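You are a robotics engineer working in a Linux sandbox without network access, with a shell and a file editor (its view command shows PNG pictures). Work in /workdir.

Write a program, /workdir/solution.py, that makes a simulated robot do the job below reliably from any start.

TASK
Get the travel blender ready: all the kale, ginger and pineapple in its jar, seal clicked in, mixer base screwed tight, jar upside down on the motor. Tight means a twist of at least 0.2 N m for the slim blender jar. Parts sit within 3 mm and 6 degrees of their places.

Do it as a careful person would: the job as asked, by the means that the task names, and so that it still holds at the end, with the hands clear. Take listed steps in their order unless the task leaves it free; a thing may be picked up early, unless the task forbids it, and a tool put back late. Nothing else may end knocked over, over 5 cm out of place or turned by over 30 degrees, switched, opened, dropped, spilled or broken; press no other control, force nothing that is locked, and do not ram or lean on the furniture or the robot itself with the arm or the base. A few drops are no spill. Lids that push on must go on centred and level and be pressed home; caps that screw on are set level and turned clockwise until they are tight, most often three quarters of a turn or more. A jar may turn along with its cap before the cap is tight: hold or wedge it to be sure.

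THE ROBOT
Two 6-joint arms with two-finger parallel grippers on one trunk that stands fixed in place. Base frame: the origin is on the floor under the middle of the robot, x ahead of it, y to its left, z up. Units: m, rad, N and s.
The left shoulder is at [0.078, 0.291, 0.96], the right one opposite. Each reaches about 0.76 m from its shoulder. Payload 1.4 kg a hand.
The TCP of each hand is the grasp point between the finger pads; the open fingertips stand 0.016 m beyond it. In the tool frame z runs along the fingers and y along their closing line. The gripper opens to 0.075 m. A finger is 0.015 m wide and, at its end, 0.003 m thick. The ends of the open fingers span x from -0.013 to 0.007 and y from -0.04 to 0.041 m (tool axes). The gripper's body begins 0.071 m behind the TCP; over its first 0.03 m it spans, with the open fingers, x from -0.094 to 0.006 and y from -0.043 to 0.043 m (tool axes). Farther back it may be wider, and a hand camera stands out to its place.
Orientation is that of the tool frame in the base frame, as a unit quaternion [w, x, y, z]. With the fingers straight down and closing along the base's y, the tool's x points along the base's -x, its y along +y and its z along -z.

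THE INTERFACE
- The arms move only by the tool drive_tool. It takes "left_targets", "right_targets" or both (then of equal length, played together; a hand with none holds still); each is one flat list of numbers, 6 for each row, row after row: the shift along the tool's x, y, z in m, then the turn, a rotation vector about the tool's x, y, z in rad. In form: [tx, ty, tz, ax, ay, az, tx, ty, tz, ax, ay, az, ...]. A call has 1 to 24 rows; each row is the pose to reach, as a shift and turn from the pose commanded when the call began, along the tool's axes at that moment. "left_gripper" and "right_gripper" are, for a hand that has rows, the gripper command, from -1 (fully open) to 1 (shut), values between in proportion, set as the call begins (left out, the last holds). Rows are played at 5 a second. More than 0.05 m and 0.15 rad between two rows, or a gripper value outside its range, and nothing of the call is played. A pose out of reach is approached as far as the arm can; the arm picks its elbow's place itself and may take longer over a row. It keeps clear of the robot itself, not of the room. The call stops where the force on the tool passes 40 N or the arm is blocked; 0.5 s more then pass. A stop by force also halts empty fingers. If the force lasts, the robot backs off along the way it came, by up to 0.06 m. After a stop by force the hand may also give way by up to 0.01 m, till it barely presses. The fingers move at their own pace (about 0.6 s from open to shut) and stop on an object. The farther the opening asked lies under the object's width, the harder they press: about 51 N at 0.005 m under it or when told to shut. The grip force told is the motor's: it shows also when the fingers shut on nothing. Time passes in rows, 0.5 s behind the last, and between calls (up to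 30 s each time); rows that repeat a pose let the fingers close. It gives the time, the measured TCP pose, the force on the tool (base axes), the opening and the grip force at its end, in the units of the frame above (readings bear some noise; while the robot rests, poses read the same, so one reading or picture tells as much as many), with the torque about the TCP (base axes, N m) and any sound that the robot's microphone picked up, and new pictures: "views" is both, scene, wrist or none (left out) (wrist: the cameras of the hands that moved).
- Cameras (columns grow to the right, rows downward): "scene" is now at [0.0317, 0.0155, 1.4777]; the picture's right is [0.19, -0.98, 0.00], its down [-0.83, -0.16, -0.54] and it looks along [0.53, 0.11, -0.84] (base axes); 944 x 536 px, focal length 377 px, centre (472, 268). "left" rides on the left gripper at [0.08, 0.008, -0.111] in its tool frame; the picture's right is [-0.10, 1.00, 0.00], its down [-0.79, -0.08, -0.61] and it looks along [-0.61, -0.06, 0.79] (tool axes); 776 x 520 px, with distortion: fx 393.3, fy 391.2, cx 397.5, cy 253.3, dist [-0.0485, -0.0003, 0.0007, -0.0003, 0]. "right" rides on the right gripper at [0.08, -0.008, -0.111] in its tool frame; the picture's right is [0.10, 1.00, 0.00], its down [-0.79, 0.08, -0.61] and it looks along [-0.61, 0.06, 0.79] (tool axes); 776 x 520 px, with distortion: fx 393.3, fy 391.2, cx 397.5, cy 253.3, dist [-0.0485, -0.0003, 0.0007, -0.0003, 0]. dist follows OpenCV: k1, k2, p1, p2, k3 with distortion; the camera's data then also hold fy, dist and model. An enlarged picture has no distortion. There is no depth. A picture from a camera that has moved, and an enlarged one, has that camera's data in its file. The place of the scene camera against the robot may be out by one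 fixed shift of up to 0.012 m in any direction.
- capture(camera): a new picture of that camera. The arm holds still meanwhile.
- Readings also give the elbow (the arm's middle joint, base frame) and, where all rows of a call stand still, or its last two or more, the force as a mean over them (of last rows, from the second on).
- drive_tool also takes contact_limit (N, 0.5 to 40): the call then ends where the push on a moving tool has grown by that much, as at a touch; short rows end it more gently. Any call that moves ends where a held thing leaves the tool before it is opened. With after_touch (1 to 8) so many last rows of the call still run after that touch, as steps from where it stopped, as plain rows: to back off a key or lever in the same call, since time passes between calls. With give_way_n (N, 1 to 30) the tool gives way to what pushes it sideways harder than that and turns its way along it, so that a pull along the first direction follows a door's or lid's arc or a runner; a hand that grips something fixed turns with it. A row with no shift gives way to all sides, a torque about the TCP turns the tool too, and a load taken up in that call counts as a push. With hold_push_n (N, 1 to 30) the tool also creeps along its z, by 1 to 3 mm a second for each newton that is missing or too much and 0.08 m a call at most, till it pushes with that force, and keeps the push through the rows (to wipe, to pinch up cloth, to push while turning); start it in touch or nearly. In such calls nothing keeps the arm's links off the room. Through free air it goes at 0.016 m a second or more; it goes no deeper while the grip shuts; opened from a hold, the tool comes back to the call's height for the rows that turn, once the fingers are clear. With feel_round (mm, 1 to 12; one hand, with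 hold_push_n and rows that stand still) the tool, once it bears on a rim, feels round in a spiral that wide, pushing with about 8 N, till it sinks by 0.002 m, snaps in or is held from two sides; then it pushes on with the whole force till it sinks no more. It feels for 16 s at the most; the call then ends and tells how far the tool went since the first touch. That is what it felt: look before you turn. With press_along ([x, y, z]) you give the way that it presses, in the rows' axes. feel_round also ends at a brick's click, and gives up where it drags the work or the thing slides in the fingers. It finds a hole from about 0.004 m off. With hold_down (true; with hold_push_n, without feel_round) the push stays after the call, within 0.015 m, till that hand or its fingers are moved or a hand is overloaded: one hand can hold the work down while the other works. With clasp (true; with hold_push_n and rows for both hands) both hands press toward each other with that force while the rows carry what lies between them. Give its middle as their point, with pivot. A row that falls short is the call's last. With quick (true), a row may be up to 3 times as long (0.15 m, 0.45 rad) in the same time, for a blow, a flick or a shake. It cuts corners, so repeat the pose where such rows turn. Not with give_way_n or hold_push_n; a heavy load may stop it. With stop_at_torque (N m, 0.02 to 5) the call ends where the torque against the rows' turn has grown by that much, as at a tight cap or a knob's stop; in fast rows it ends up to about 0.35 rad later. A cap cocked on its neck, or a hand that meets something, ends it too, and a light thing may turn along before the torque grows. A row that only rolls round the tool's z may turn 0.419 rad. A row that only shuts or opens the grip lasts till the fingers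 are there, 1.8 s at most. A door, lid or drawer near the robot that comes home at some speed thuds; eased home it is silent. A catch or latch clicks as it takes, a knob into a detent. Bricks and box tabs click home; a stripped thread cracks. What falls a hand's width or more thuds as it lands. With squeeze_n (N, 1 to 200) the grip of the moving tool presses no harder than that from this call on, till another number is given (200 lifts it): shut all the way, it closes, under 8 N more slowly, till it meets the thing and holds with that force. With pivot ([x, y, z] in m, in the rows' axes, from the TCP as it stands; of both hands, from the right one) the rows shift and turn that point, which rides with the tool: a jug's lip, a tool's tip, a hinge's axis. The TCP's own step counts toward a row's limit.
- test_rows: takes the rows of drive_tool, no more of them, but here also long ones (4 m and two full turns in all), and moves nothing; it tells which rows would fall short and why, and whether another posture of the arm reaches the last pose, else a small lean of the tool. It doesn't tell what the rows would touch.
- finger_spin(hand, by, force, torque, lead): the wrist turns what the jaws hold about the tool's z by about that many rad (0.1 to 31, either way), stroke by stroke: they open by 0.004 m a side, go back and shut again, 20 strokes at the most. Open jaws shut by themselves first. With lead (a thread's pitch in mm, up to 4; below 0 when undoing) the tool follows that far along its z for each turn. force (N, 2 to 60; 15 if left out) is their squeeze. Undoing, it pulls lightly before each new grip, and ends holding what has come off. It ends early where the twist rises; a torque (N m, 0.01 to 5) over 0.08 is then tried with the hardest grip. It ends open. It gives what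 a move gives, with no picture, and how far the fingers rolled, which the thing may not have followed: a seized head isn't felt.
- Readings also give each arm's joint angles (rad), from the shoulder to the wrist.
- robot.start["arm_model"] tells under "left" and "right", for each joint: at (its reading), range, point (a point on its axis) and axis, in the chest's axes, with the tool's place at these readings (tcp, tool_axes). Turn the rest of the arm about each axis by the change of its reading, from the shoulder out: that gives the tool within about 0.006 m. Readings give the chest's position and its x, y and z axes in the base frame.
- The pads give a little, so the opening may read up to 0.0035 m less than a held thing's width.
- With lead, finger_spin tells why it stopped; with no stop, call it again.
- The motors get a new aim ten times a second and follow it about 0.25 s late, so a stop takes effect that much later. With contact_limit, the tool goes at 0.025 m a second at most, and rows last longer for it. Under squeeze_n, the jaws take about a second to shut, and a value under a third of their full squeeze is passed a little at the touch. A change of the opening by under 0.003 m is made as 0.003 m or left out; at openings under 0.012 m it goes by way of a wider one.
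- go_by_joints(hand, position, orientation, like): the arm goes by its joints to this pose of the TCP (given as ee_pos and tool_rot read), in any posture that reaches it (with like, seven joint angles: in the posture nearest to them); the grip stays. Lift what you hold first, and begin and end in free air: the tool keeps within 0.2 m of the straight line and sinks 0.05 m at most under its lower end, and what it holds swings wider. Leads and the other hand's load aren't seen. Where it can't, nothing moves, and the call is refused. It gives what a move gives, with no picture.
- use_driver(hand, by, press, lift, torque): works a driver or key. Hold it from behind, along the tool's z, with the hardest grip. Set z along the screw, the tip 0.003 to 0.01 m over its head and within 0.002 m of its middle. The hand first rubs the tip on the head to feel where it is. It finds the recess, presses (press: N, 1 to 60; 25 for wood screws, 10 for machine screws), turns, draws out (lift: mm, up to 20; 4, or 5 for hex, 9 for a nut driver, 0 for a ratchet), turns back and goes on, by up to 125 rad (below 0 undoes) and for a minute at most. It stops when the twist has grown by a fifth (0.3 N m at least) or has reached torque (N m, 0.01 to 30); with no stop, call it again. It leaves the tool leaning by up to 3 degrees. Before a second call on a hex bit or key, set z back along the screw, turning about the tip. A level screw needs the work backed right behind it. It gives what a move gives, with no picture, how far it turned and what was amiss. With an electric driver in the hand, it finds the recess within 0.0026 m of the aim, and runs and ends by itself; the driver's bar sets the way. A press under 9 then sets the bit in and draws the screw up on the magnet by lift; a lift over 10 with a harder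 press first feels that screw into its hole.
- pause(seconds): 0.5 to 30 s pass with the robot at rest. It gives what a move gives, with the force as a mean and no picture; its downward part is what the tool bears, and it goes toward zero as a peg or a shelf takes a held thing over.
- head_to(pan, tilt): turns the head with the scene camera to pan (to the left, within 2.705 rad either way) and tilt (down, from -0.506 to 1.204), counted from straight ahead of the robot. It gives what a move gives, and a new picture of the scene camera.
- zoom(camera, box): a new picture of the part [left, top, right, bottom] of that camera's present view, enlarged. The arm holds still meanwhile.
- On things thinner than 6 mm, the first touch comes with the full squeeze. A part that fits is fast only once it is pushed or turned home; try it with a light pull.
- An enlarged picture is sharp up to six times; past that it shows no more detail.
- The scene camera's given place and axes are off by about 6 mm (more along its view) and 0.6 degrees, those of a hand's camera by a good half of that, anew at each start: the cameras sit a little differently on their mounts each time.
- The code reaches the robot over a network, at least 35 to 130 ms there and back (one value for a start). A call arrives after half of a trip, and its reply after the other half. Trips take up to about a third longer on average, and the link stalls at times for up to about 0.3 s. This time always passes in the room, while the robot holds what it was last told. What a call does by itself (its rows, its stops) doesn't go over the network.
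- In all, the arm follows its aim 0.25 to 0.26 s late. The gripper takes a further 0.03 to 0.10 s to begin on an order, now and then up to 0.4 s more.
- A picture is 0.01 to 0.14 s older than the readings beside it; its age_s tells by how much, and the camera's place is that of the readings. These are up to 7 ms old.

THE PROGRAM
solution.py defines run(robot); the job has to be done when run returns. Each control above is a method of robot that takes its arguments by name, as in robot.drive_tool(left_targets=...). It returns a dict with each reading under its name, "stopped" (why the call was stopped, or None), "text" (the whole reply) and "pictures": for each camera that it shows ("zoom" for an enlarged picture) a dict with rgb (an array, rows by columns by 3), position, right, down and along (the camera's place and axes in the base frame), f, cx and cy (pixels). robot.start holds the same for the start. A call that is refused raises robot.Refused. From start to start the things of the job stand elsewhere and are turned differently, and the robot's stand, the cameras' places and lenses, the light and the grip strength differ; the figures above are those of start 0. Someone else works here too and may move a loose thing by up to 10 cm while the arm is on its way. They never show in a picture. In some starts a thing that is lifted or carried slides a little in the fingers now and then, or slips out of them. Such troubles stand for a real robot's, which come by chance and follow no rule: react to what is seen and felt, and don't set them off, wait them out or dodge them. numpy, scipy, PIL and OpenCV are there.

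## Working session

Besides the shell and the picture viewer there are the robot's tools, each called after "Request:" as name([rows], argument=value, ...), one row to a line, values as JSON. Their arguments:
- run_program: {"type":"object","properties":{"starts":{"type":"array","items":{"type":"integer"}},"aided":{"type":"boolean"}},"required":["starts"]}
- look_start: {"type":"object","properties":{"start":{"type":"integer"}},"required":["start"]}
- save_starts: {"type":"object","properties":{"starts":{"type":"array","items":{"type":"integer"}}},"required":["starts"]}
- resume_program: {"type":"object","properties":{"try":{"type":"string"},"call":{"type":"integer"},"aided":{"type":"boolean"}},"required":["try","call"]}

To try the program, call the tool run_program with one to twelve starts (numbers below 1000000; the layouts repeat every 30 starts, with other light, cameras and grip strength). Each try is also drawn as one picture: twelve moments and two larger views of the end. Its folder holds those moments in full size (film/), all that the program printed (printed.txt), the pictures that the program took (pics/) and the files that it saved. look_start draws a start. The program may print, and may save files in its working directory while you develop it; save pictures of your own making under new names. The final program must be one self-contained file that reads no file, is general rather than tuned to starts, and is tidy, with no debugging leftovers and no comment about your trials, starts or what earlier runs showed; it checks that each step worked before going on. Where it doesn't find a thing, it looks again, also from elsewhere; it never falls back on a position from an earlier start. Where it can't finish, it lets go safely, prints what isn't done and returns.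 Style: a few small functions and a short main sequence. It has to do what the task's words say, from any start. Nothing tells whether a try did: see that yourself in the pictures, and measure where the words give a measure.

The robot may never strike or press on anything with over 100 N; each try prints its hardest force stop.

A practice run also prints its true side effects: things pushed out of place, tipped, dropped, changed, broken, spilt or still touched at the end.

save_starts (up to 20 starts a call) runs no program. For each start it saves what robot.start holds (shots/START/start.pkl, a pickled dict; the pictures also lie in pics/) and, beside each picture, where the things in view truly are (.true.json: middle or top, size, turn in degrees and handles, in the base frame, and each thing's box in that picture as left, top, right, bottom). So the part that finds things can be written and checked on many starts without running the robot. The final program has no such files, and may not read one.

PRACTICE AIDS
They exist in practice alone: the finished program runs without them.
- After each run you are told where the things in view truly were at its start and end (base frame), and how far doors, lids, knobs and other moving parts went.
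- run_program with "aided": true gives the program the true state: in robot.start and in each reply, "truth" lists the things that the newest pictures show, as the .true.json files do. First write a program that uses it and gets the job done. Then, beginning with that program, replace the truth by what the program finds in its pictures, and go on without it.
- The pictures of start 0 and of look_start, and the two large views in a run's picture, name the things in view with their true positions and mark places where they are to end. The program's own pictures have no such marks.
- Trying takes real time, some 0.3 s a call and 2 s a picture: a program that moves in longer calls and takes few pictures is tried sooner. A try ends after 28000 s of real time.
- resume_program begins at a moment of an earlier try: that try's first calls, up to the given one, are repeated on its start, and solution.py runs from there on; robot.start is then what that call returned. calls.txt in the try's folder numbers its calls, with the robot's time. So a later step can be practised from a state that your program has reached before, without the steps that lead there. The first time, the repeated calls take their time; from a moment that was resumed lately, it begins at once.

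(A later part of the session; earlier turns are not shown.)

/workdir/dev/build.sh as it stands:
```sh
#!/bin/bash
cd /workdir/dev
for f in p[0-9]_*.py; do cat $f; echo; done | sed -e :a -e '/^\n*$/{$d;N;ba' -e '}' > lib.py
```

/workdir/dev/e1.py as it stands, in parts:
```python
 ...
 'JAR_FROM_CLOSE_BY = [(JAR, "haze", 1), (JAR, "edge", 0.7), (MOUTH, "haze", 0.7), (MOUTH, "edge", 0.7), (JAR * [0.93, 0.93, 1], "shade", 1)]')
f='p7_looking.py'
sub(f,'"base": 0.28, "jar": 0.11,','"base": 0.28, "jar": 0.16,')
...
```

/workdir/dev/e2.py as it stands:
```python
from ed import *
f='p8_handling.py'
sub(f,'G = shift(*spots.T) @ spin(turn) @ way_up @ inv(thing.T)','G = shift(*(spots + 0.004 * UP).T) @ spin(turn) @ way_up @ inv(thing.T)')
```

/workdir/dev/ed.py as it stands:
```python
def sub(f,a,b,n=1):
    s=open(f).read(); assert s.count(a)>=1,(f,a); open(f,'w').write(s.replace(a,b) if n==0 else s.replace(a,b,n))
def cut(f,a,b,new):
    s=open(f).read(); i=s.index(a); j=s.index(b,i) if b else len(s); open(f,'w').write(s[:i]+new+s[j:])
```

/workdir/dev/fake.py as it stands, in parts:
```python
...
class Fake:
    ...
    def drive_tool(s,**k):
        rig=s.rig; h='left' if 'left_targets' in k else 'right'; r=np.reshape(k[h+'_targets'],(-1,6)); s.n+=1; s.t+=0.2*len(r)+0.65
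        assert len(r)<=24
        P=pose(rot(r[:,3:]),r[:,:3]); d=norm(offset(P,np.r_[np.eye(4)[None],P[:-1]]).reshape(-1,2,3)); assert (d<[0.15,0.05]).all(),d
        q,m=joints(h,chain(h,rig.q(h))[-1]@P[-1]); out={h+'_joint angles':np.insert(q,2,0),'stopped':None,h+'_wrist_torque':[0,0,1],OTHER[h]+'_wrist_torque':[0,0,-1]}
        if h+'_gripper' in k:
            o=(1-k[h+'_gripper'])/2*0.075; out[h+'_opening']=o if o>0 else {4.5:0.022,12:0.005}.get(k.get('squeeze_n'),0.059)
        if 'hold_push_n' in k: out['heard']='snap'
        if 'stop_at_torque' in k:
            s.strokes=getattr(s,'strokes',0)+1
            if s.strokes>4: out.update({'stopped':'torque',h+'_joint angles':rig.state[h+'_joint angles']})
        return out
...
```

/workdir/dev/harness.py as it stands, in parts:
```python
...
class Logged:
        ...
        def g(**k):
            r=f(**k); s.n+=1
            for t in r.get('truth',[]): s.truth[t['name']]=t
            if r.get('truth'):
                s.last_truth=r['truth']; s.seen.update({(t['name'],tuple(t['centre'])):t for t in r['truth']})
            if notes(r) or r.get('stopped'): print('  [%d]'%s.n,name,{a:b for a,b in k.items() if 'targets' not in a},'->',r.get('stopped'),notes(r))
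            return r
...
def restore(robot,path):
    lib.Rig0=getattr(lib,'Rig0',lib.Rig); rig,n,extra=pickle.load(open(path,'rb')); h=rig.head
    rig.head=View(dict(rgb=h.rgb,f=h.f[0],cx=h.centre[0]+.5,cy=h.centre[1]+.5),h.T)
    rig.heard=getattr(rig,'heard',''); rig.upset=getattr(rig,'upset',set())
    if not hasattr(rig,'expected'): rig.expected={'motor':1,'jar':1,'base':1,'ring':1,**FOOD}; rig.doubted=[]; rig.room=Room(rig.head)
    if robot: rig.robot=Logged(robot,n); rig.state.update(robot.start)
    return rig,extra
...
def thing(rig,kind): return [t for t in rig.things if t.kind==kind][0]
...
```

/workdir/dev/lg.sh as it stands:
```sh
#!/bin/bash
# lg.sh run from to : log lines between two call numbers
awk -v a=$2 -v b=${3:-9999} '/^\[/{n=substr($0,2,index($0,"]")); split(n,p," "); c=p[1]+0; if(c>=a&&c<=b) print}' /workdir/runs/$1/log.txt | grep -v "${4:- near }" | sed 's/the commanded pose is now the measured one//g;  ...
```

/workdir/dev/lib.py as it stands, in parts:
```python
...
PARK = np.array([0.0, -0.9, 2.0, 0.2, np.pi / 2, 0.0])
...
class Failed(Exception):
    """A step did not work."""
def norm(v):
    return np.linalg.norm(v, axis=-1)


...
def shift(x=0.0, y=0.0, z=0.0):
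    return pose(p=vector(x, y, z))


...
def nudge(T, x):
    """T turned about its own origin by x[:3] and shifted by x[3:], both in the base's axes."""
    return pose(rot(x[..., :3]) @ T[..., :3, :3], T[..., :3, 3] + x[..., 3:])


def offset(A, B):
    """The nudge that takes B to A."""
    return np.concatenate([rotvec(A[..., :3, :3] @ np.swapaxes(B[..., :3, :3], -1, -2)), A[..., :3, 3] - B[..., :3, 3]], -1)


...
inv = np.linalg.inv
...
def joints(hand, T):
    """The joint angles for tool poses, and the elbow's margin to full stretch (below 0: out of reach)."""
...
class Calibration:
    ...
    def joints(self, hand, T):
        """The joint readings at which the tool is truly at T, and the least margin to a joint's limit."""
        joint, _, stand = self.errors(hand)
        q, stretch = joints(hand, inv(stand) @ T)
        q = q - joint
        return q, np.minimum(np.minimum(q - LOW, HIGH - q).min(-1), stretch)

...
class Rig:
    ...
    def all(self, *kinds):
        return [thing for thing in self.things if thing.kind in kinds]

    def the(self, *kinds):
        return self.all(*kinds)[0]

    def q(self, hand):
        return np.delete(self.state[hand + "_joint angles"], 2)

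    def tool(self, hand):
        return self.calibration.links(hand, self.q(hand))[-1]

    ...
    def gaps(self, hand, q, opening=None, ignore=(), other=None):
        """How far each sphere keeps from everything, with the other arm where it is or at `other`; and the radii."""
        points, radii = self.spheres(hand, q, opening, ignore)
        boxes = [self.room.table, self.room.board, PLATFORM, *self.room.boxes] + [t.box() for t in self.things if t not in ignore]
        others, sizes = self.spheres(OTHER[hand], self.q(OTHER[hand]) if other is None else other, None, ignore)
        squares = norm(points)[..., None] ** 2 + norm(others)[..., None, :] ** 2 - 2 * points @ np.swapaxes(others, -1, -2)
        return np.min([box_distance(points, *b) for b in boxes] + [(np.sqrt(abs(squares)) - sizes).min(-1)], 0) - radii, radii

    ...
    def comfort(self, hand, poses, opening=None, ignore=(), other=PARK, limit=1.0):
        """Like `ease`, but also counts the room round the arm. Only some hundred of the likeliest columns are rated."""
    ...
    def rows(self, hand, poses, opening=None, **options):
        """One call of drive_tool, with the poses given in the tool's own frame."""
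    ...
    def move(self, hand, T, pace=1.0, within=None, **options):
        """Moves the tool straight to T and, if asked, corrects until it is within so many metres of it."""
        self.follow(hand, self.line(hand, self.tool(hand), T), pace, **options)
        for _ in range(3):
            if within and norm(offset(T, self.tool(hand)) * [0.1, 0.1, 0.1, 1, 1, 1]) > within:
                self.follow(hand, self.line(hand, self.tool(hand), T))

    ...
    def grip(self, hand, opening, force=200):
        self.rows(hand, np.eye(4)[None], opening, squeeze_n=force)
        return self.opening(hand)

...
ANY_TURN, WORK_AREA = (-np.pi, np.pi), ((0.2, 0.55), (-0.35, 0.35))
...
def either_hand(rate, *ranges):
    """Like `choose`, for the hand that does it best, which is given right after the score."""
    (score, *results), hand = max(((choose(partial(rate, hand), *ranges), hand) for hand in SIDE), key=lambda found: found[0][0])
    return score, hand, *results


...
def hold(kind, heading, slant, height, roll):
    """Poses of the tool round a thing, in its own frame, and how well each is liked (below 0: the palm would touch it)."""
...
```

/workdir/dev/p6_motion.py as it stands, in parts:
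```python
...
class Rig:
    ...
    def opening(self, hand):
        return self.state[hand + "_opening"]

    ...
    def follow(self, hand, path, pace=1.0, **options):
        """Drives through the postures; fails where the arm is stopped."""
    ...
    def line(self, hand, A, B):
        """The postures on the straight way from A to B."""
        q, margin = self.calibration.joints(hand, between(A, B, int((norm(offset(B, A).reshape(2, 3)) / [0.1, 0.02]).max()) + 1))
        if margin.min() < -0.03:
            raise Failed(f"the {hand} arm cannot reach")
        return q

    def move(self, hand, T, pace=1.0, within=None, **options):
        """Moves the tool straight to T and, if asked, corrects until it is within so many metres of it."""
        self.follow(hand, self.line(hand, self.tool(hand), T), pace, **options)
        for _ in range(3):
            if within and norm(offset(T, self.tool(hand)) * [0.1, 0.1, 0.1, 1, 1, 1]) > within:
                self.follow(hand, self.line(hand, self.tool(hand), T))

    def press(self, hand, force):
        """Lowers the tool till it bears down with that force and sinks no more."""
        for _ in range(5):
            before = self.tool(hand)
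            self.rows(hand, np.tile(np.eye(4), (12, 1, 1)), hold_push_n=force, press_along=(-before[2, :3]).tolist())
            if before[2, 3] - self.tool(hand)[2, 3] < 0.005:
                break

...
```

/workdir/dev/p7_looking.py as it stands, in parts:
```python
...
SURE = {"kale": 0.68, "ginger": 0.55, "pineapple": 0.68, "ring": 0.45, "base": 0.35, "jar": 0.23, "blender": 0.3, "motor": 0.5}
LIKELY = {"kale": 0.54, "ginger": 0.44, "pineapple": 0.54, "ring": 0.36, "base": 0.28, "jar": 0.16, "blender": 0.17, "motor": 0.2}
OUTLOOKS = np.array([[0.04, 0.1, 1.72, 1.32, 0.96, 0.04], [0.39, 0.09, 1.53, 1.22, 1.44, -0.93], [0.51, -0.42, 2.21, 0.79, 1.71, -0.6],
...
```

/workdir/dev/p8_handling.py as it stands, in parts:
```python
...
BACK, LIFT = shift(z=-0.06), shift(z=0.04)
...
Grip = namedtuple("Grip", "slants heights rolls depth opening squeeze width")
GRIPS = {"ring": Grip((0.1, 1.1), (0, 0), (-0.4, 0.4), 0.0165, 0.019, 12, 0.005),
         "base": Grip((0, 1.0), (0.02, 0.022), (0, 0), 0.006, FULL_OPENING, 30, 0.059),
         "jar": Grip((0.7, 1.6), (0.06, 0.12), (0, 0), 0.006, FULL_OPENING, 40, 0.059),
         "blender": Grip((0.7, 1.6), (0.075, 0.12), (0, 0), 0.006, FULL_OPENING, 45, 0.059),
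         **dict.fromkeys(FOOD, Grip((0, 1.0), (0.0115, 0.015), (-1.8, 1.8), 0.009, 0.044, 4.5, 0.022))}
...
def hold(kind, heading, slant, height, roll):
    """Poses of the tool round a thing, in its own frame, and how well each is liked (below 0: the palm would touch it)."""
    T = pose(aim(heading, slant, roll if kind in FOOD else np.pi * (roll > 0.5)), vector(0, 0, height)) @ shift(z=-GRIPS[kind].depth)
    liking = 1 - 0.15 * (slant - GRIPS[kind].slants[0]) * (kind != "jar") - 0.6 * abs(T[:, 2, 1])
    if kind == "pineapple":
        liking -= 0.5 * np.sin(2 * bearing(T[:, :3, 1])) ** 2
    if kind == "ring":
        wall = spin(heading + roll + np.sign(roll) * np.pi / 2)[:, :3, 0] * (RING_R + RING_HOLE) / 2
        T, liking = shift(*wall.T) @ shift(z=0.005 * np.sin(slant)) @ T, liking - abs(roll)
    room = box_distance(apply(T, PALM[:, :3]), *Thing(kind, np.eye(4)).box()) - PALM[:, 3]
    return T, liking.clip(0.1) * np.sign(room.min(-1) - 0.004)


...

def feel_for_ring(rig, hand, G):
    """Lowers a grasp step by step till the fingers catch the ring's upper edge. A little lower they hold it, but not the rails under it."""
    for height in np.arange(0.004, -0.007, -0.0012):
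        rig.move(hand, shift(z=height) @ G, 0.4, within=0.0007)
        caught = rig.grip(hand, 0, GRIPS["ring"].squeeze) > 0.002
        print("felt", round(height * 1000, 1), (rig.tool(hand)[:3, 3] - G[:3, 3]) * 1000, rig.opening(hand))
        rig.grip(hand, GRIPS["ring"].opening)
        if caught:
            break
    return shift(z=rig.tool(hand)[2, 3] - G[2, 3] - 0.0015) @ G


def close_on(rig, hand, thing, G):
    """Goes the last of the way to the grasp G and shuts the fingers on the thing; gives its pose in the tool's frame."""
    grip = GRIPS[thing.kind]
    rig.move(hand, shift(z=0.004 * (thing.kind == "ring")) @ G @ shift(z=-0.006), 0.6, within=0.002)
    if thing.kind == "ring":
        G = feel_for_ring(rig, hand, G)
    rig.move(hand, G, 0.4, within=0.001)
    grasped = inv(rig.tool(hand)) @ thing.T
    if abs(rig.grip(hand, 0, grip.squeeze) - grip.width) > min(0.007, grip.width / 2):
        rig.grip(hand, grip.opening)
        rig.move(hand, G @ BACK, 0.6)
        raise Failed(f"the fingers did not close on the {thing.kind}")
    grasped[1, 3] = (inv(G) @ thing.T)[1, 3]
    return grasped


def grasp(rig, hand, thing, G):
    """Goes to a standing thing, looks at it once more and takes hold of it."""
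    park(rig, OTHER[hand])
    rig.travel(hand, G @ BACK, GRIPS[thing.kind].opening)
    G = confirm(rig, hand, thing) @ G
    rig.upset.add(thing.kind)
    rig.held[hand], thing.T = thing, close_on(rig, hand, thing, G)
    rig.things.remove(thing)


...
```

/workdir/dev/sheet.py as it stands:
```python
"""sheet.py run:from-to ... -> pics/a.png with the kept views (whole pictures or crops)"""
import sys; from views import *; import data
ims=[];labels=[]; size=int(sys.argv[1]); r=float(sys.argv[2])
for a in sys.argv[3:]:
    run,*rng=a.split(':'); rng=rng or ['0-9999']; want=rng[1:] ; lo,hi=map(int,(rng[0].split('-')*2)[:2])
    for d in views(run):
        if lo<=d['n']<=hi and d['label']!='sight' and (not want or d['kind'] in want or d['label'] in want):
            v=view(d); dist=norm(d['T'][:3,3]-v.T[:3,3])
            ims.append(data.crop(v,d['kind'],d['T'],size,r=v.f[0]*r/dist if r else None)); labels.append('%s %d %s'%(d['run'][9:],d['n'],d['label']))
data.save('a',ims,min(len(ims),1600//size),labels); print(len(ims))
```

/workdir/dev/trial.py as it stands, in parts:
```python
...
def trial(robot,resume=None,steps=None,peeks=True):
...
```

```bash
cd /workdir/dev; for r in 151 154 157 158 133 140 142 144; do echo == $r; awk '/lay_seal/{f=1} f' /workdir/runs/046_start$r/log.txt | grep -E "felt|close_on|hold ring|hold moved|drive_tool.*stopped|fit ring" | head -24| sed 's/  */ /g; s/the commanded.*//; s/^\[ *\([0-9]*\) [0-9]*s\]/\1/' | sed -E 's/([0-9]\.[0-9])[0-9]{2,3}([] ])/\1\2/g' | cut -c1-130; done
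```

```text
== 151
60 fit ring 0.83 moved [0. 0. 0. 0.1 0. 0. ] err [-2. -0. 1.]
60 close_on right ring@[ 0.7 -0.0 0.7] T[ 0.7 -0.0 0.7] z[ 0.74 0.39 -0.55] 
68 felt 4.0 [-0.0 0.9 3.3] 0.0
74 felt 2.8 [1.62 1.3 6.3] 0.0
80 felt 1.6 [-0.9 -0.82 -3.3] 0.0
86 felt 0.4 [-0.5 -1.28 -0.9] 0.0
92 felt -0.8 [2.6 0.0 6.2] 0.0
96 felt -2.0 [-0.43 0.2 -2.6] 0.0
102 felt -3.2 [ -4.4 0.3 -10.9] 0.0
108 felt -4.4 [ 1.1 -2.1 -5.37 ] 0.0
114 felt -5.6 [ 0.0 0.0 -5.76 ] 0.0
117 felt -6.8 [-0.4 -0.9 -7.1] 0.0
125 ! close_on call 125 the fingers did not close on the ring
135 fit ring 0.79 moved [ 0. 0. 0. -0.1 -0.1 0. ] err [-1. 1. 1.]
135 close_on right ring@[ 0.7 -0.0 0.7] T[ 0.7 -0.0 0.7] z[ 0.82 0.15 -0.55] 
142 felt 4.0 [-4.0 -1.4 0.8] 0.0
148 felt 2.8 [1.6 0.0 2.7] 0.0
154 felt 1.6 [0.1 1.04 3.5] 0.0
160 felt 0.4 [-0.9 0.8 -1.5] 0.0
166 felt -0.8 [-0.1 0.3 -0.8 ] 0.0
172 felt -2.0 [-3.1 -0.7 -8.2] 0.0
178 felt -3.2 [-1.1 1.0 -2.8] 0.0
184 [184] drive_tool {'squeeze_n': 12, 'right_gripper': 1.0} -> stopped in row 1 (right hand): the force on the tool passed its li
184 felt -4.4 [-0.17 -1.4 -4.2] 0.0189
== 154
83 fit ring 0.82 moved [ 0. 0. 0. -0. 0. 0.] err [-2. 3. 1.]
83 close_on right ring@[ 0.7 -0.1 0.7] T[ 0.71 -0.2 0.7] z[ 0.77 -0.03 -0.64] 
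91 felt 4.0 [-0.5 -0.7 3.2] 0.0
97 felt 2.8 [0.3 0.7 3.1] 0.0
103 felt 1.6 [ 2.1 -0.3 3.3] 0.0
109 felt 0.4 [0.68 0.4 2.3] 0.0041
121 hold ring [0.58 0.9 0.87 0.78]
121 hold moved 3.0 before err [ 3. -5. -1.] after err [ 5. -2. -0.]
== 157
60 fit ring 0.80 moved [ 0. 0. 0. -0. 0. 0.] err [-3. 0. 1.]
60 close_on right ring@[ 0.7 -0.1 0.7] T[ 0.7 -0.1 0.77 ] z[ 0.71 0.07 -0.7 ] 
65 felt 4.0 [0.8 0.5 3.9] 0.0
71 felt 2.8 [1.6 0.8 4.1] 0.0
77 felt 1.6 [-0.77 0.2 1.35 ] 0.0046
86 hold ring [0.17 0.84 0.85 0.85]
86 hold moved 7.2 before err [3. 8. 0.] after err [1. 1. 0.]
== 158
72 fit ring 0.80 moved [ 0. 0. 0. -0. -0. 0.] err [-4. 2. 1.]
72 close_on left ring@[ 0.6 -0.0 0.7] T[ 0.6 -0.0 0.7] z[ 0.58 -0.57 -0.58] 
79 felt 4.0 [ 0.2 -0.8 6.5] 0.0
85 felt 2.8 [ 0.1 -0.5 4.2] 0.0
91 felt 1.6 [0.5 0.1 2.28 ] 0.0042
101 hold ring [0.23 0.84 0.91 0.87]
101 hold moved 8.7 before err [ 6. -6. -4.] after err [ 0. -1. 0.]
== 133
60 fit ring 0.85 moved [0. 0. 0. 0. 0. 0.] err [-5. 3. 1.]
60 close_on right ring@[ 0.4 -0.5 0.7] T[ 0.5 -0.5 0.7] z[ 0.09 -0.21 -0.97] 
68 felt 4.0 [ 0.3 -1.0 4.3] 0.0
74 felt 2.8 [-0.1 -0.2 2.4] 0.0
80 felt 1.6 [0.9 0.3 0.9] 0.0
86 felt 0.4 [ 0.9 -1.4 0.7] 0.0
92 felt -0.8 [ 1.2 -0.3 0.7] 0.0
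98 felt -2.0 [-2.7 -1.0 -0.8] 0.0
104 felt -3.2 [-4.0 -0.7 -2.1] 0.0
110 felt -4.4 [-4.8 -1.5 -3.5] 0.0
116 felt -5.6 [-5.9 -0.9 -5.8] 0.0
117 [117] drive_tool {'squeeze_n': 200, 'right_gripper': 0.4933333333333333} -> stopped in row 1 (right hand): the force on the to
122 felt -6.8 [ 3.3 0.6 -5.9] 0.0055
134 hold ring [0.65 0.8 0.81 0.81]
134 hold moved 2.9 before err [-2. 2. 3.] after err [-2. 2. 0.]
== 140
82 fit ring 0.85 moved [ 0. 0. 0. -0. -0. 0.] err [-2. 1. 1.]
82 close_on right ring@[ 0.5 -0.2 0.7] T[ 0.55 -0.2 0.7] z[ 0.08 0.26 -0.96] 
88 felt 4.0 [-1.3 0.19 3.7] 0.0
94 felt 2.8 [-0.6 -0.1 2.08 ] 0.0
100 felt 1.6 [ 0.4 -0.4 2.6] 0.0
103 felt 0.4 [ 0.3 -0.4 1.8] 0.0
109 felt -0.8 [0.6 0.0 0.4] 0.004
121 hold ring [0.1 0.86 0.86 0.77]
121 hold moved 4.1 before err [-1. 2. -2.] after err [ 2. -0. -3.]
== 142
60 fit ring 0.85 moved [0. 0. 0. 0. 0. 0.] err [-0. 1. 1.]
60 close_on right ring@[ 0.44 -0.3 0.7] T[ 0.4 -0.3 0.7] z[ 0.07 -0.29 -0.95] 
65 felt 4.0 [ 1.6 -0.5 4.3] 0.0
68 felt 2.8 [0.1 0.5 2.8] 0.0
71 felt 1.6 [-0.2 -0.1 1.4] 0.0
76 felt 0.4 [-1.2 -0.73 0.0] 0.004
88 hold ring [0.1 0.83 0.83 0.79]
88 hold moved 3.5 before err [2. 3. 1.] after err [ 2. -0. -0.]
== 144
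60 fit ring 0.85 moved [ 0. 0. 0. -0. 0. 0.] err [-1. 1. 1.]
60 close_on right ring@[ 0.5 -0.1 0.7] T[ 0.5 -0.1 0.7] z[ 0.05 -0.19 -0.98] 
63 felt 4.0 [-0.5 -0.2 2.2] 0.0
69 felt 2.8 [ 0.1 -0.0 2.5] 0.0
75 felt 1.6 [0.4 0.2 1.6] 0.0
81 felt 0.4 [ 0.9 -0.7 3.4] 0.0
87 felt -0.8 [-0.06 0.47 0.4] 0.0039
97 hold ring [0.69 0.72 0.72 0.74]
97 hold moved 0.0 before err [-0. 2. 1.] after err [-0. 2. 1.]
```

```bash
cd /workdir; grep CHECKP runs/046_start151/log.txt; sed -n 58,70p runs/046_start151/calls.txt | tr '\n' ';'; cat > solution.py <<'E'
import sys; sys.path.insert(0,'/workdir/dev')
from harness import *
def run(robot):
    rig,_=restore(robot,'/workdir/runs/046_start151/cal.pkl'); h='right'
    T0=rig.tool(h); q0=rig.q(h)
    def say(l): print(l,((rig.tool(h)-T0)[:3,3]*1000).round(1),((rig.q(h)-q0)*1000).round(0),rig.state[h+'_force'])
    def step(dz,n=1):
        T=rig.tool(h); rig.rows(h,np.tile(inv(T)@shift(z=dz)@T,(n,1,1)))
    print(q0)
    step(0.012); say('up12')
    for i in range(8): step(-0.0015); say('d')
    rig.grip(h,0,12); say('shut'); rig.grip(h,0.019); say('open')
    G=shift(z=0.004)@T0
    for i in range(7): rig.move(h,G); say('to4')
E
```

```text
[ 50  92s]  CHECKPOINT cal call 50
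[ 50  92s]  CHECKPOINT fill_jar call 50
58 110.0 s drive_tool;59 110.2 s capture;60 111.3 s zoom;61 113.9 s drive_tool;62 114.8 s drive_tool;63 115.7 s drive_tool;64 116.7 s drive_tool;65 117.7 s drive_tool;66 118.6 s drive_tool;67 119.4 s drive_tool;68 120.9 s drive_tool;69 121.9 s drive_tool;70 122.8 s drive_tool;
```

Request:
resume_program(try="046_start151", call=62)

```text
start 151: the program ran to its end; ended at 132 s after 18 calls; force stops 0; side effects: none; picture: runs/047_start151/film.png
truly, at the start (base frame, m): small mixer base middle [0.476, -0.107, 0.758], turned -106.0 degrees; pineapple cube middle [0.281, 0.048, 0.752], turned -73.0 degrees; pineapple cube middle [0.462, 0.0, 0.752], turned -144.0 degrees; pineapple cube middle [0.535, 0.245, 0.752], turned 115.0 degrees; ginger nub middle [0.464, 0.261, 0.751], turned -83.0 degrees; kale wad middle [0.422, 0.088, 0.752], turned 57.0 degrees; kale wad middle [0.357, 0.022, 0.752], turned 75.0 degrees; kale wad middle [0.441, 0.314, 0.752], turned 129.0 degrees; seal ring middle [0.735, -0.055, 0.757], turned -45.0 degrees; slim blender jar middle [0.609, 0.024, 0.817], turned 110.0 degrees; ginger shot pack middle [0.244, 0.477, 0.758], turned 43.0 degrees; green mailer right lid wing middle [0.151, 0.541, 0.741], turned to 0.0 degrees (shut 90.0, open 0.0); green mailer lid middle [0.083, 0.606, 0.741], turned to -0.0 degrees (shut 90.0, open 0.0); green mailer tuck flap middle [0.134, 0.657, 0.741], turned to 0.0 degrees (shut 90.0, open 0.0); green mailer back wall middle [0.03, 0.553, 0.741], turned to -0.0 degrees (shut 90.0, open 0.0); leaflet middle [0.257, 0.78, 0.873], turned -45.0 degrees
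truly, at the end (base frame, m): small mixer base middle [0.476, -0.107, 0.758], turned -106.0 degrees; pineapple cube middle [0.281, 0.048, 0.752], turned -73.0 degrees; pineapple cube middle [0.462, 0.0, 0.752], turned -144.0 degrees; pineapple cube middle [0.535, 0.245, 0.752], turned 115.0 degrees; ginger nub middle [0.464, 0.261, 0.751], turned -83.0 degrees; kale wad middle [0.422, 0.088, 0.752], turned 57.0 degrees; kale wad middle [0.357, 0.022, 0.752], turned 75.0 degrees; kale wad middle [0.441, 0.314, 0.752], turned 129.0 degrees; seal ring middle [0.736, -0.056, 0.757], turned -45.0 degrees; slim blender jar middle [0.609, 0.024, 0.817], turned 110.0 degrees; drying rest middle [0.736, -0.056, 0.747], turned -45.0 degrees; travel blender motor middle [0.548, 0.138, 0.791], turned -45.0 degrees; leaflet middle [0.629, 0.382, 0.873], turned -47.0 degrees; small chopping board middle [0.339, 0.219, 0.746], turned -45.0 degrees
truly, parts that move: green mailer right lid wing turns from 90 (shut) to 0 (open) degrees: 0 at the start, 0 to 0 on the way, 0 at the end; green mailer lid turns from 90 (shut) to 0 (open) degrees: -0 at the start, -0 to -0 on the way, -0 at the end; green mailer tuck flap turns from 90 (shut) to 0 (open) degrees: 0 at the start, 0 to 0 on the way, 0 at the end; green mailer back wall turns from 90 (shut) to 0 (open) degrees: -0 at the start, -0 to -0 on the way, -0 at the end
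[ 0.356  1.419  0.621  0.183  1.473 -0.049]
up12 [ 0.8 -1.1  9.7] [ -2. -16.  -8.  26.   0.   0.] [-4.5, -1.2, 0.9]
d [ 1.  -1.  10.9] [ -2. -18.  -7.  25.   0.   0.] [-4.1, -1.0, 2.1]
d [ 1.4 -0.9 11.2] [ -2. -18.  -7.  23.   0.   0.] [-1.5, -0.6, 0.3]
d [ 1.3 -0.9  8.7] [ -2. -12. -10.  21.   0.   0.] [-3.4, -1.5, 0.6]
d [ 1.2 -1.   8. ] [ -2. -12.  -7.  18.   0.   0.] [-1.0, 1.1, 0.5]
d [ 2.2 -0.6  6.8] [ -2.   2. -31.  28.   0.   0.] [2.2, 0.6, 0.5]
d [ 1.9 -0.7  6.2] [ -2.  -4. -14.  14.   0.   0.] [-1.6, -0.8, -0.1]
d [ 2.3 -0.6  2.9] [ -2.   9. -28.  16.   0.   0.] [3.6, 0.7, -0.8]
d [ 1.9 -0.8  2. ] [ -2.   9. -26.  16.   0.   0.] [-1.1, -0.7, 0.6]
shut [ 1.3 -1.  -0.5] [ -2.  14. -29.  18.   0.   0.] [1.2, -0.2, 0.6]
open [ 1.7 -0.9  0.4] [ -2.  14. -31.  18.   0.   0.] [-0.9, 0.0, -0.2]
to4 [-1.4 -0.5  1.3] [  0. -11.  14.   2.   0.   0.] [-2.7, -0.6, -0.7]
to4 [-0.   1.5  4.9] [ 2. -7. -5. 11.  0.  0.] [0.7, -0.2, -1.4]
to4 [ 0.1 -1.4  5. ] [ -2. -19.  21.  -5.   0.   0.] [-2.0, 0.4, -0.1]
to4 [-0.6  1.   4.6] [  2. -18.  21.  -7.   2.   0.] [-2.3, -0.6, 0.3]
to4 [ 0.7 -1.3  5.1] [ -2. -16.  16.  -5.   0.  -2.] [4.3, 1.3, -0.7]
to4 [1.1 0.4 5.2] [  0.   0. -21.  21.   0.   0.] [1.5, 0.6, 0.3]
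to4 [-0.1 -0.   2.8] [  0.  -2. -10.  16.   0.   0.] [-0.6, -0.9, 0.7]
```

```bash
cd /workdir/dev; ./lg.sh 046_start140 118 160 | grep -E "fit|truth|things|!" | cut -c1-150; python3 sheet.py 320 0.07 046_start140:118-160:base
```

```text
[119 181s] fit base 0.81 moved [ 0. 0. 0. 0.9 -2.5 0. ] err [ 4. -2. 1.]
[121 181s] fit 0.39 [ 4.6 3.4 2. 4. 0.2 -0.7]
[121 181s] fit 0.38 [ 2.6 3.5 -1.1 4.2 0.4 -1.2]
[121 181s] fit 0.31 [ 1.3 1.4 -1.8 2.2 -0.8 2.9]
[129 190s] truth seal ring [0.263, 0.075, 0.777] [0.054, 0.052, 0.004] yaw 31.0 tilt 2 [0.774, 0.781]
[129 190s] truth small mixer base [0.26, 0.077, 0.758] [0.06, 0.06, 0.036] yaw 154.0 tilt 0 [0.74, 0.776]
[134 201s] fit base 0.27 moved [ 0. 0. 0. -2.7 2.3 0. ] err [1. 0. 1.]
[134 201s] ! press_seal call 134 the base is not where it was seen
[141 208s] things rest@[ 0.573 -0.224 0.74 ] motor@[0.543 0.064 0.74 ] jar@[ 0.655 -0.051 0.74 ] base@[0.257 0.075 0.74 ] kale@[0.496 0.189 0.74 ] kal
[141 208s] fit_seal 
[144 217s] fit base 0.27 moved [ 0. 0. 0. -1.7 -0.2 0. ] err [1. 0. 1.]
[144 217s] ! press_seal call 144 the base is not where it was seen
[151 224s] things rest@[ 0.573 -0.224 0.74 ] motor@[0.543 0.064 0.74 ] jar@[ 0.655 -0.051 0.74 ] base@[0.257 0.075 0.74 ] kale@[0.496 0.189 0.74 ] kal
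[151 224s] fit_seal 
[154 233s] fit base 0.29 moved [ 0. 0. 0. -1.8 -0.1 0. ] err [1. 0. 1.]
5
```

View /workdir/pics/a.png

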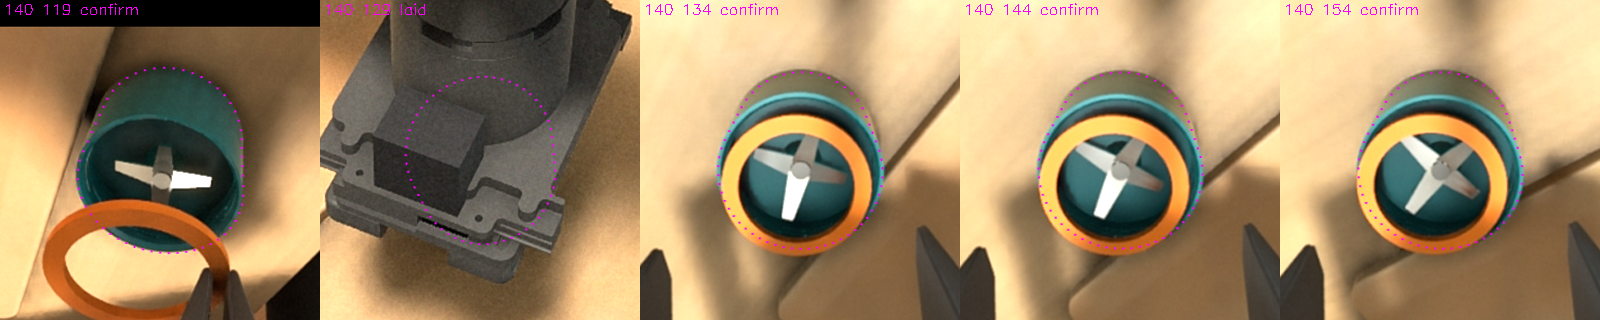

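```bash
cd /workdir/dev; cat > e3.py <<'E'
from ed import *
sub('p7_looking.py','"base": 0.28, "jar": 0.16','"base": 0.17, "jar": 0.16')
f='p6_motion.py'
cut(f,'    def move(self','    def press(','''    def move(self, hand, T, pace=1.0, within=None, **options):
        """Moves the tool straight to T and, if asked, corrects until it is within so many metres of it (in all, or along x, y and z)."""
        self.follow(hand, self.line(hand, self.tool(hand), T), pace, **options)
        for share in (1, 0.7, 0.6, 0.5, 0.5) if within else ():
            miss = offset(T, self.tool(hand))
            if norm(miss / np.r_[[10 * np.max(within)] * 3, np.broadcast_to(within, 3)]) > 1:
                self.follow(hand, self.line(hand, self.tool(hand), nudge(self.tool(hand), share * miss)))

''')
f='p8_handling.py'
sub(f,'Grip((0.1, 1.1), (0, 0), (-0.4, 0.4), 0.0165, 0.019, 12, 0.005)','Grip((0.1, 1.1), (0.0014, 0.0014), (-0.4, 0.4), 0.0127, 0.019, 12, 0.004)')
sub(f,'shift(z=0.005 * np.sin(slant))','shift(z=0.0066 * np.sin(slant))')
cut(f,'def feel_for_ring(','def grasp(','''def close_on(rig, hand, thing, G):
    """Goes the last of the way to the grasp G and shuts the fingers on the thing; gives its pose in the tool's frame."""
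    grip, flat = GRIPS[thing.kind], thing.kind == "ring"
    rig.move(hand, G @ shift(z=-0.006), 0.6, within=0.002)
    for _ in range(3):
        rig.move(hand, G, 0.4, within=(0.003, 0.003, 0.0008) if flat else 0.001)
        grasped = inv(rig.tool(hand)) @ thing.T
        a = (rig.tool(hand)[:3, 3] - G[:3, 3]) * 1000
        fits = abs(rig.grip(hand, 0, grip.squeeze) - grip.width) < min(0.007, grip.width / 3)
        print("closed", thing.kind, a.round(1), ((rig.tool(hand)[:3, 3] - G[:3, 3]) * 1000).round(1), rig.opening(hand))
        shallow = flat and rig.tool(hand)[2, 3] - G[2, 3] > 0.0013
        if fits and not shallow:
            grasped[1, 3] = (inv(G) @ thing.T)[1, 3]
            return grasped
        rig.grip(hand, grip.opening)
        if not shallow:
            break
    rig.move(hand, G @ BACK, 0.6)
    raise Failed(f"the fingers did not close on the {thing.kind}")


''')
E
PYTHONPATH=. python3 e3.py && ./build.sh; sed -i 's/12:0.005/12:0.004/' fake.py; ./dry.sh 1 21 2>&1 | cut -c1-200;  cat > /workdir/solution.py <<'E'
import sys; sys.path.insert(0,'/workdir/dev')
from trial import *
def run(robot):
    lib.fill_jar=lambda rig:None
    lib.screw_base=lambda rig:None
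    lib.mount=lambda rig:None
    trial(robot)
E
```

```text
1 cpu 12 t 314 food 0.92 | stand jar R0.90 | move jar L1.00 | jar at [0.3  0.22 0.75] | move ring R0.00 | press seal in R0.94 | base at [ 0.48 -0.11  0.74] | screw base on R0.93 | take base 1.00 | han
21 cpu 15 t 334 food 0.93 | stand jar R0.80 | move jar L1.00 | jar at [0.35 0.13 0.75] | move ring R0.55 | press seal in R0.83 | base at [ 0.49 -0.14  0.74] | screw base on R0.77 | take base 1.00 | ha
```

```bash
cd /workdir/dev; cat > /tmp/t.py <<'E'
import sys; sys.path.insert(0,'/workdir/dev')
from harness import *
for run in ('046_start151','043_start151','046_start158','046_start154'):
  rig,_=restore(None,f'/workdir/runs/{run}/cal.pkl'); ring=rig.the('ring'); print(run,ring.at)
  for smax,rmax in ((1.1,0.4),(1.25,0.4),(1.1,0.7)):
    def rate(hand,heading,slant,height,roll):
        H,liking=hold('ring',heading,slant,height,roll); here=ring.T@H
        return rig.comfort(hand,[here,here@BACK],0.019,[ring,*rig.all('rest')])*liking,here,heading,slant,roll,liking
    s,hand,here,*w=either_hand(rate,ANY_TURN,(0.1,smax),(0.0014,0.0014),(-rmax,rmax))
    q,m=rig.calibration.joints(hand,here); g,r=rig.gaps(hand,q,0.019,[ring,*rig.all('rest')],PARK); k=np.argmin(g/np.minimum(.7*r,.02))
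    print('  ',smax,rmax,'score %.2f'%s,hand,np.round(w,2),'q',q.round(2),'margin %.2f'%m,'sphere',k,'gap %.3f r %.3f'%(g[k],r[k]))
E
python3 /tmp/t.py
```

```text
046_start151 [ 0.736  -0.0551  0.755 ]
   1.1 0.4 score 0.01 right [0.58 1.   0.4  0.47] q [ 0.35  1.52  0.43  0.26  1.45 -0.06] margin 0.00 sphere 26 gap 0.000 r 0.021
   1.25 0.4 score 0.01 right [ 0.27  1.   -0.4   0.47] q [0.35 1.52 0.43 0.26 1.71 0.11] margin 0.00 sphere 26 gap 0.000 r 0.021
   1.1 0.7 score 0.04 right [ 0.31  0.98 -0.6   0.26] q [0.35 1.49 0.49 0.24 1.68 0.08] margin 0.03 sphere 26 gap 0.002 r 0.021
043_start151 [ 0.7351 -0.0551  0.755 ]
   1.1 0.4 score 0.02 right [0.59 0.99 0.4  0.47] q [ 0.35  1.52  0.44  0.26  1.45 -0.07] margin 0.01 sphere 26 gap 0.001 r 0.021
   1.25 0.4 score 0.02 right [ 0.28  0.99 -0.4   0.47] q [0.35 1.52 0.44 0.26 1.7  0.1 ] margin 0.01 sphere 26 gap 0.001 r 0.021
   1.1 0.7 score 0.05 right [ 0.3   0.98 -0.63  0.24] q [0.35 1.48 0.5  0.24 1.68 0.09] margin 0.04 sphere 26 gap 0.003 r 0.021
046_start158 [ 0.6825 -0.045   0.755 ]
   1.1 0.4 score 0.90 right [0.71 0.78 0.   0.9 ] q [ 0.39  1.3   0.73  0.32  1.39 -0.18] margin 0.20 sphere 26 gap 0.034 r 0.021
   1.25 0.4 score 0.90 right [0.65 0.78 0.   0.9 ] q [ 0.4   1.3   0.73  0.31  1.43 -0.13] margin 0.20 sphere 26 gap 0.034 r 0.021
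   1.1 0.7 score 0.90 right [0.71 0.78 0.   0.9 ] q [ 0.39  1.29  0.75  0.29  1.39 -0.18] margin 0.23 sphere 26 gap 0.033 r 0.021
046_start154 [ 0.7254 -0.1794  0.755 ]
   1.1 0.4 score 0.88 right [0.65 0.89 0.   0.88] q [ 0.18  1.34  0.74  0.25  1.43 -0.12] margin 0.21 sphere 26 gap 0.017 r 0.021
   1.25 0.4 score 0.86 right [0.73 0.9  0.02 0.86] q [ 0.17  1.33  0.76  0.24  1.36 -0.18] margin 0.23 sphere 26 gap 0.015 r 0.021
   1.1 0.7 score 0.88 right [ 0.38  0.89 -0.    0.88] q [0.15 1.34 0.73 0.24 1.62 0.03] margin 0.21 sphere 26 gap 0.016 r 0.021
```

```bash
cd /workdir/dev; sed -i 's/(0.0014, 0.0014), (-0.4, 0.4)/(0.0014, 0.0014), (-0.6, 0.6)/' p8_handling.py; ./build.sh
```

```text
(no output)
```

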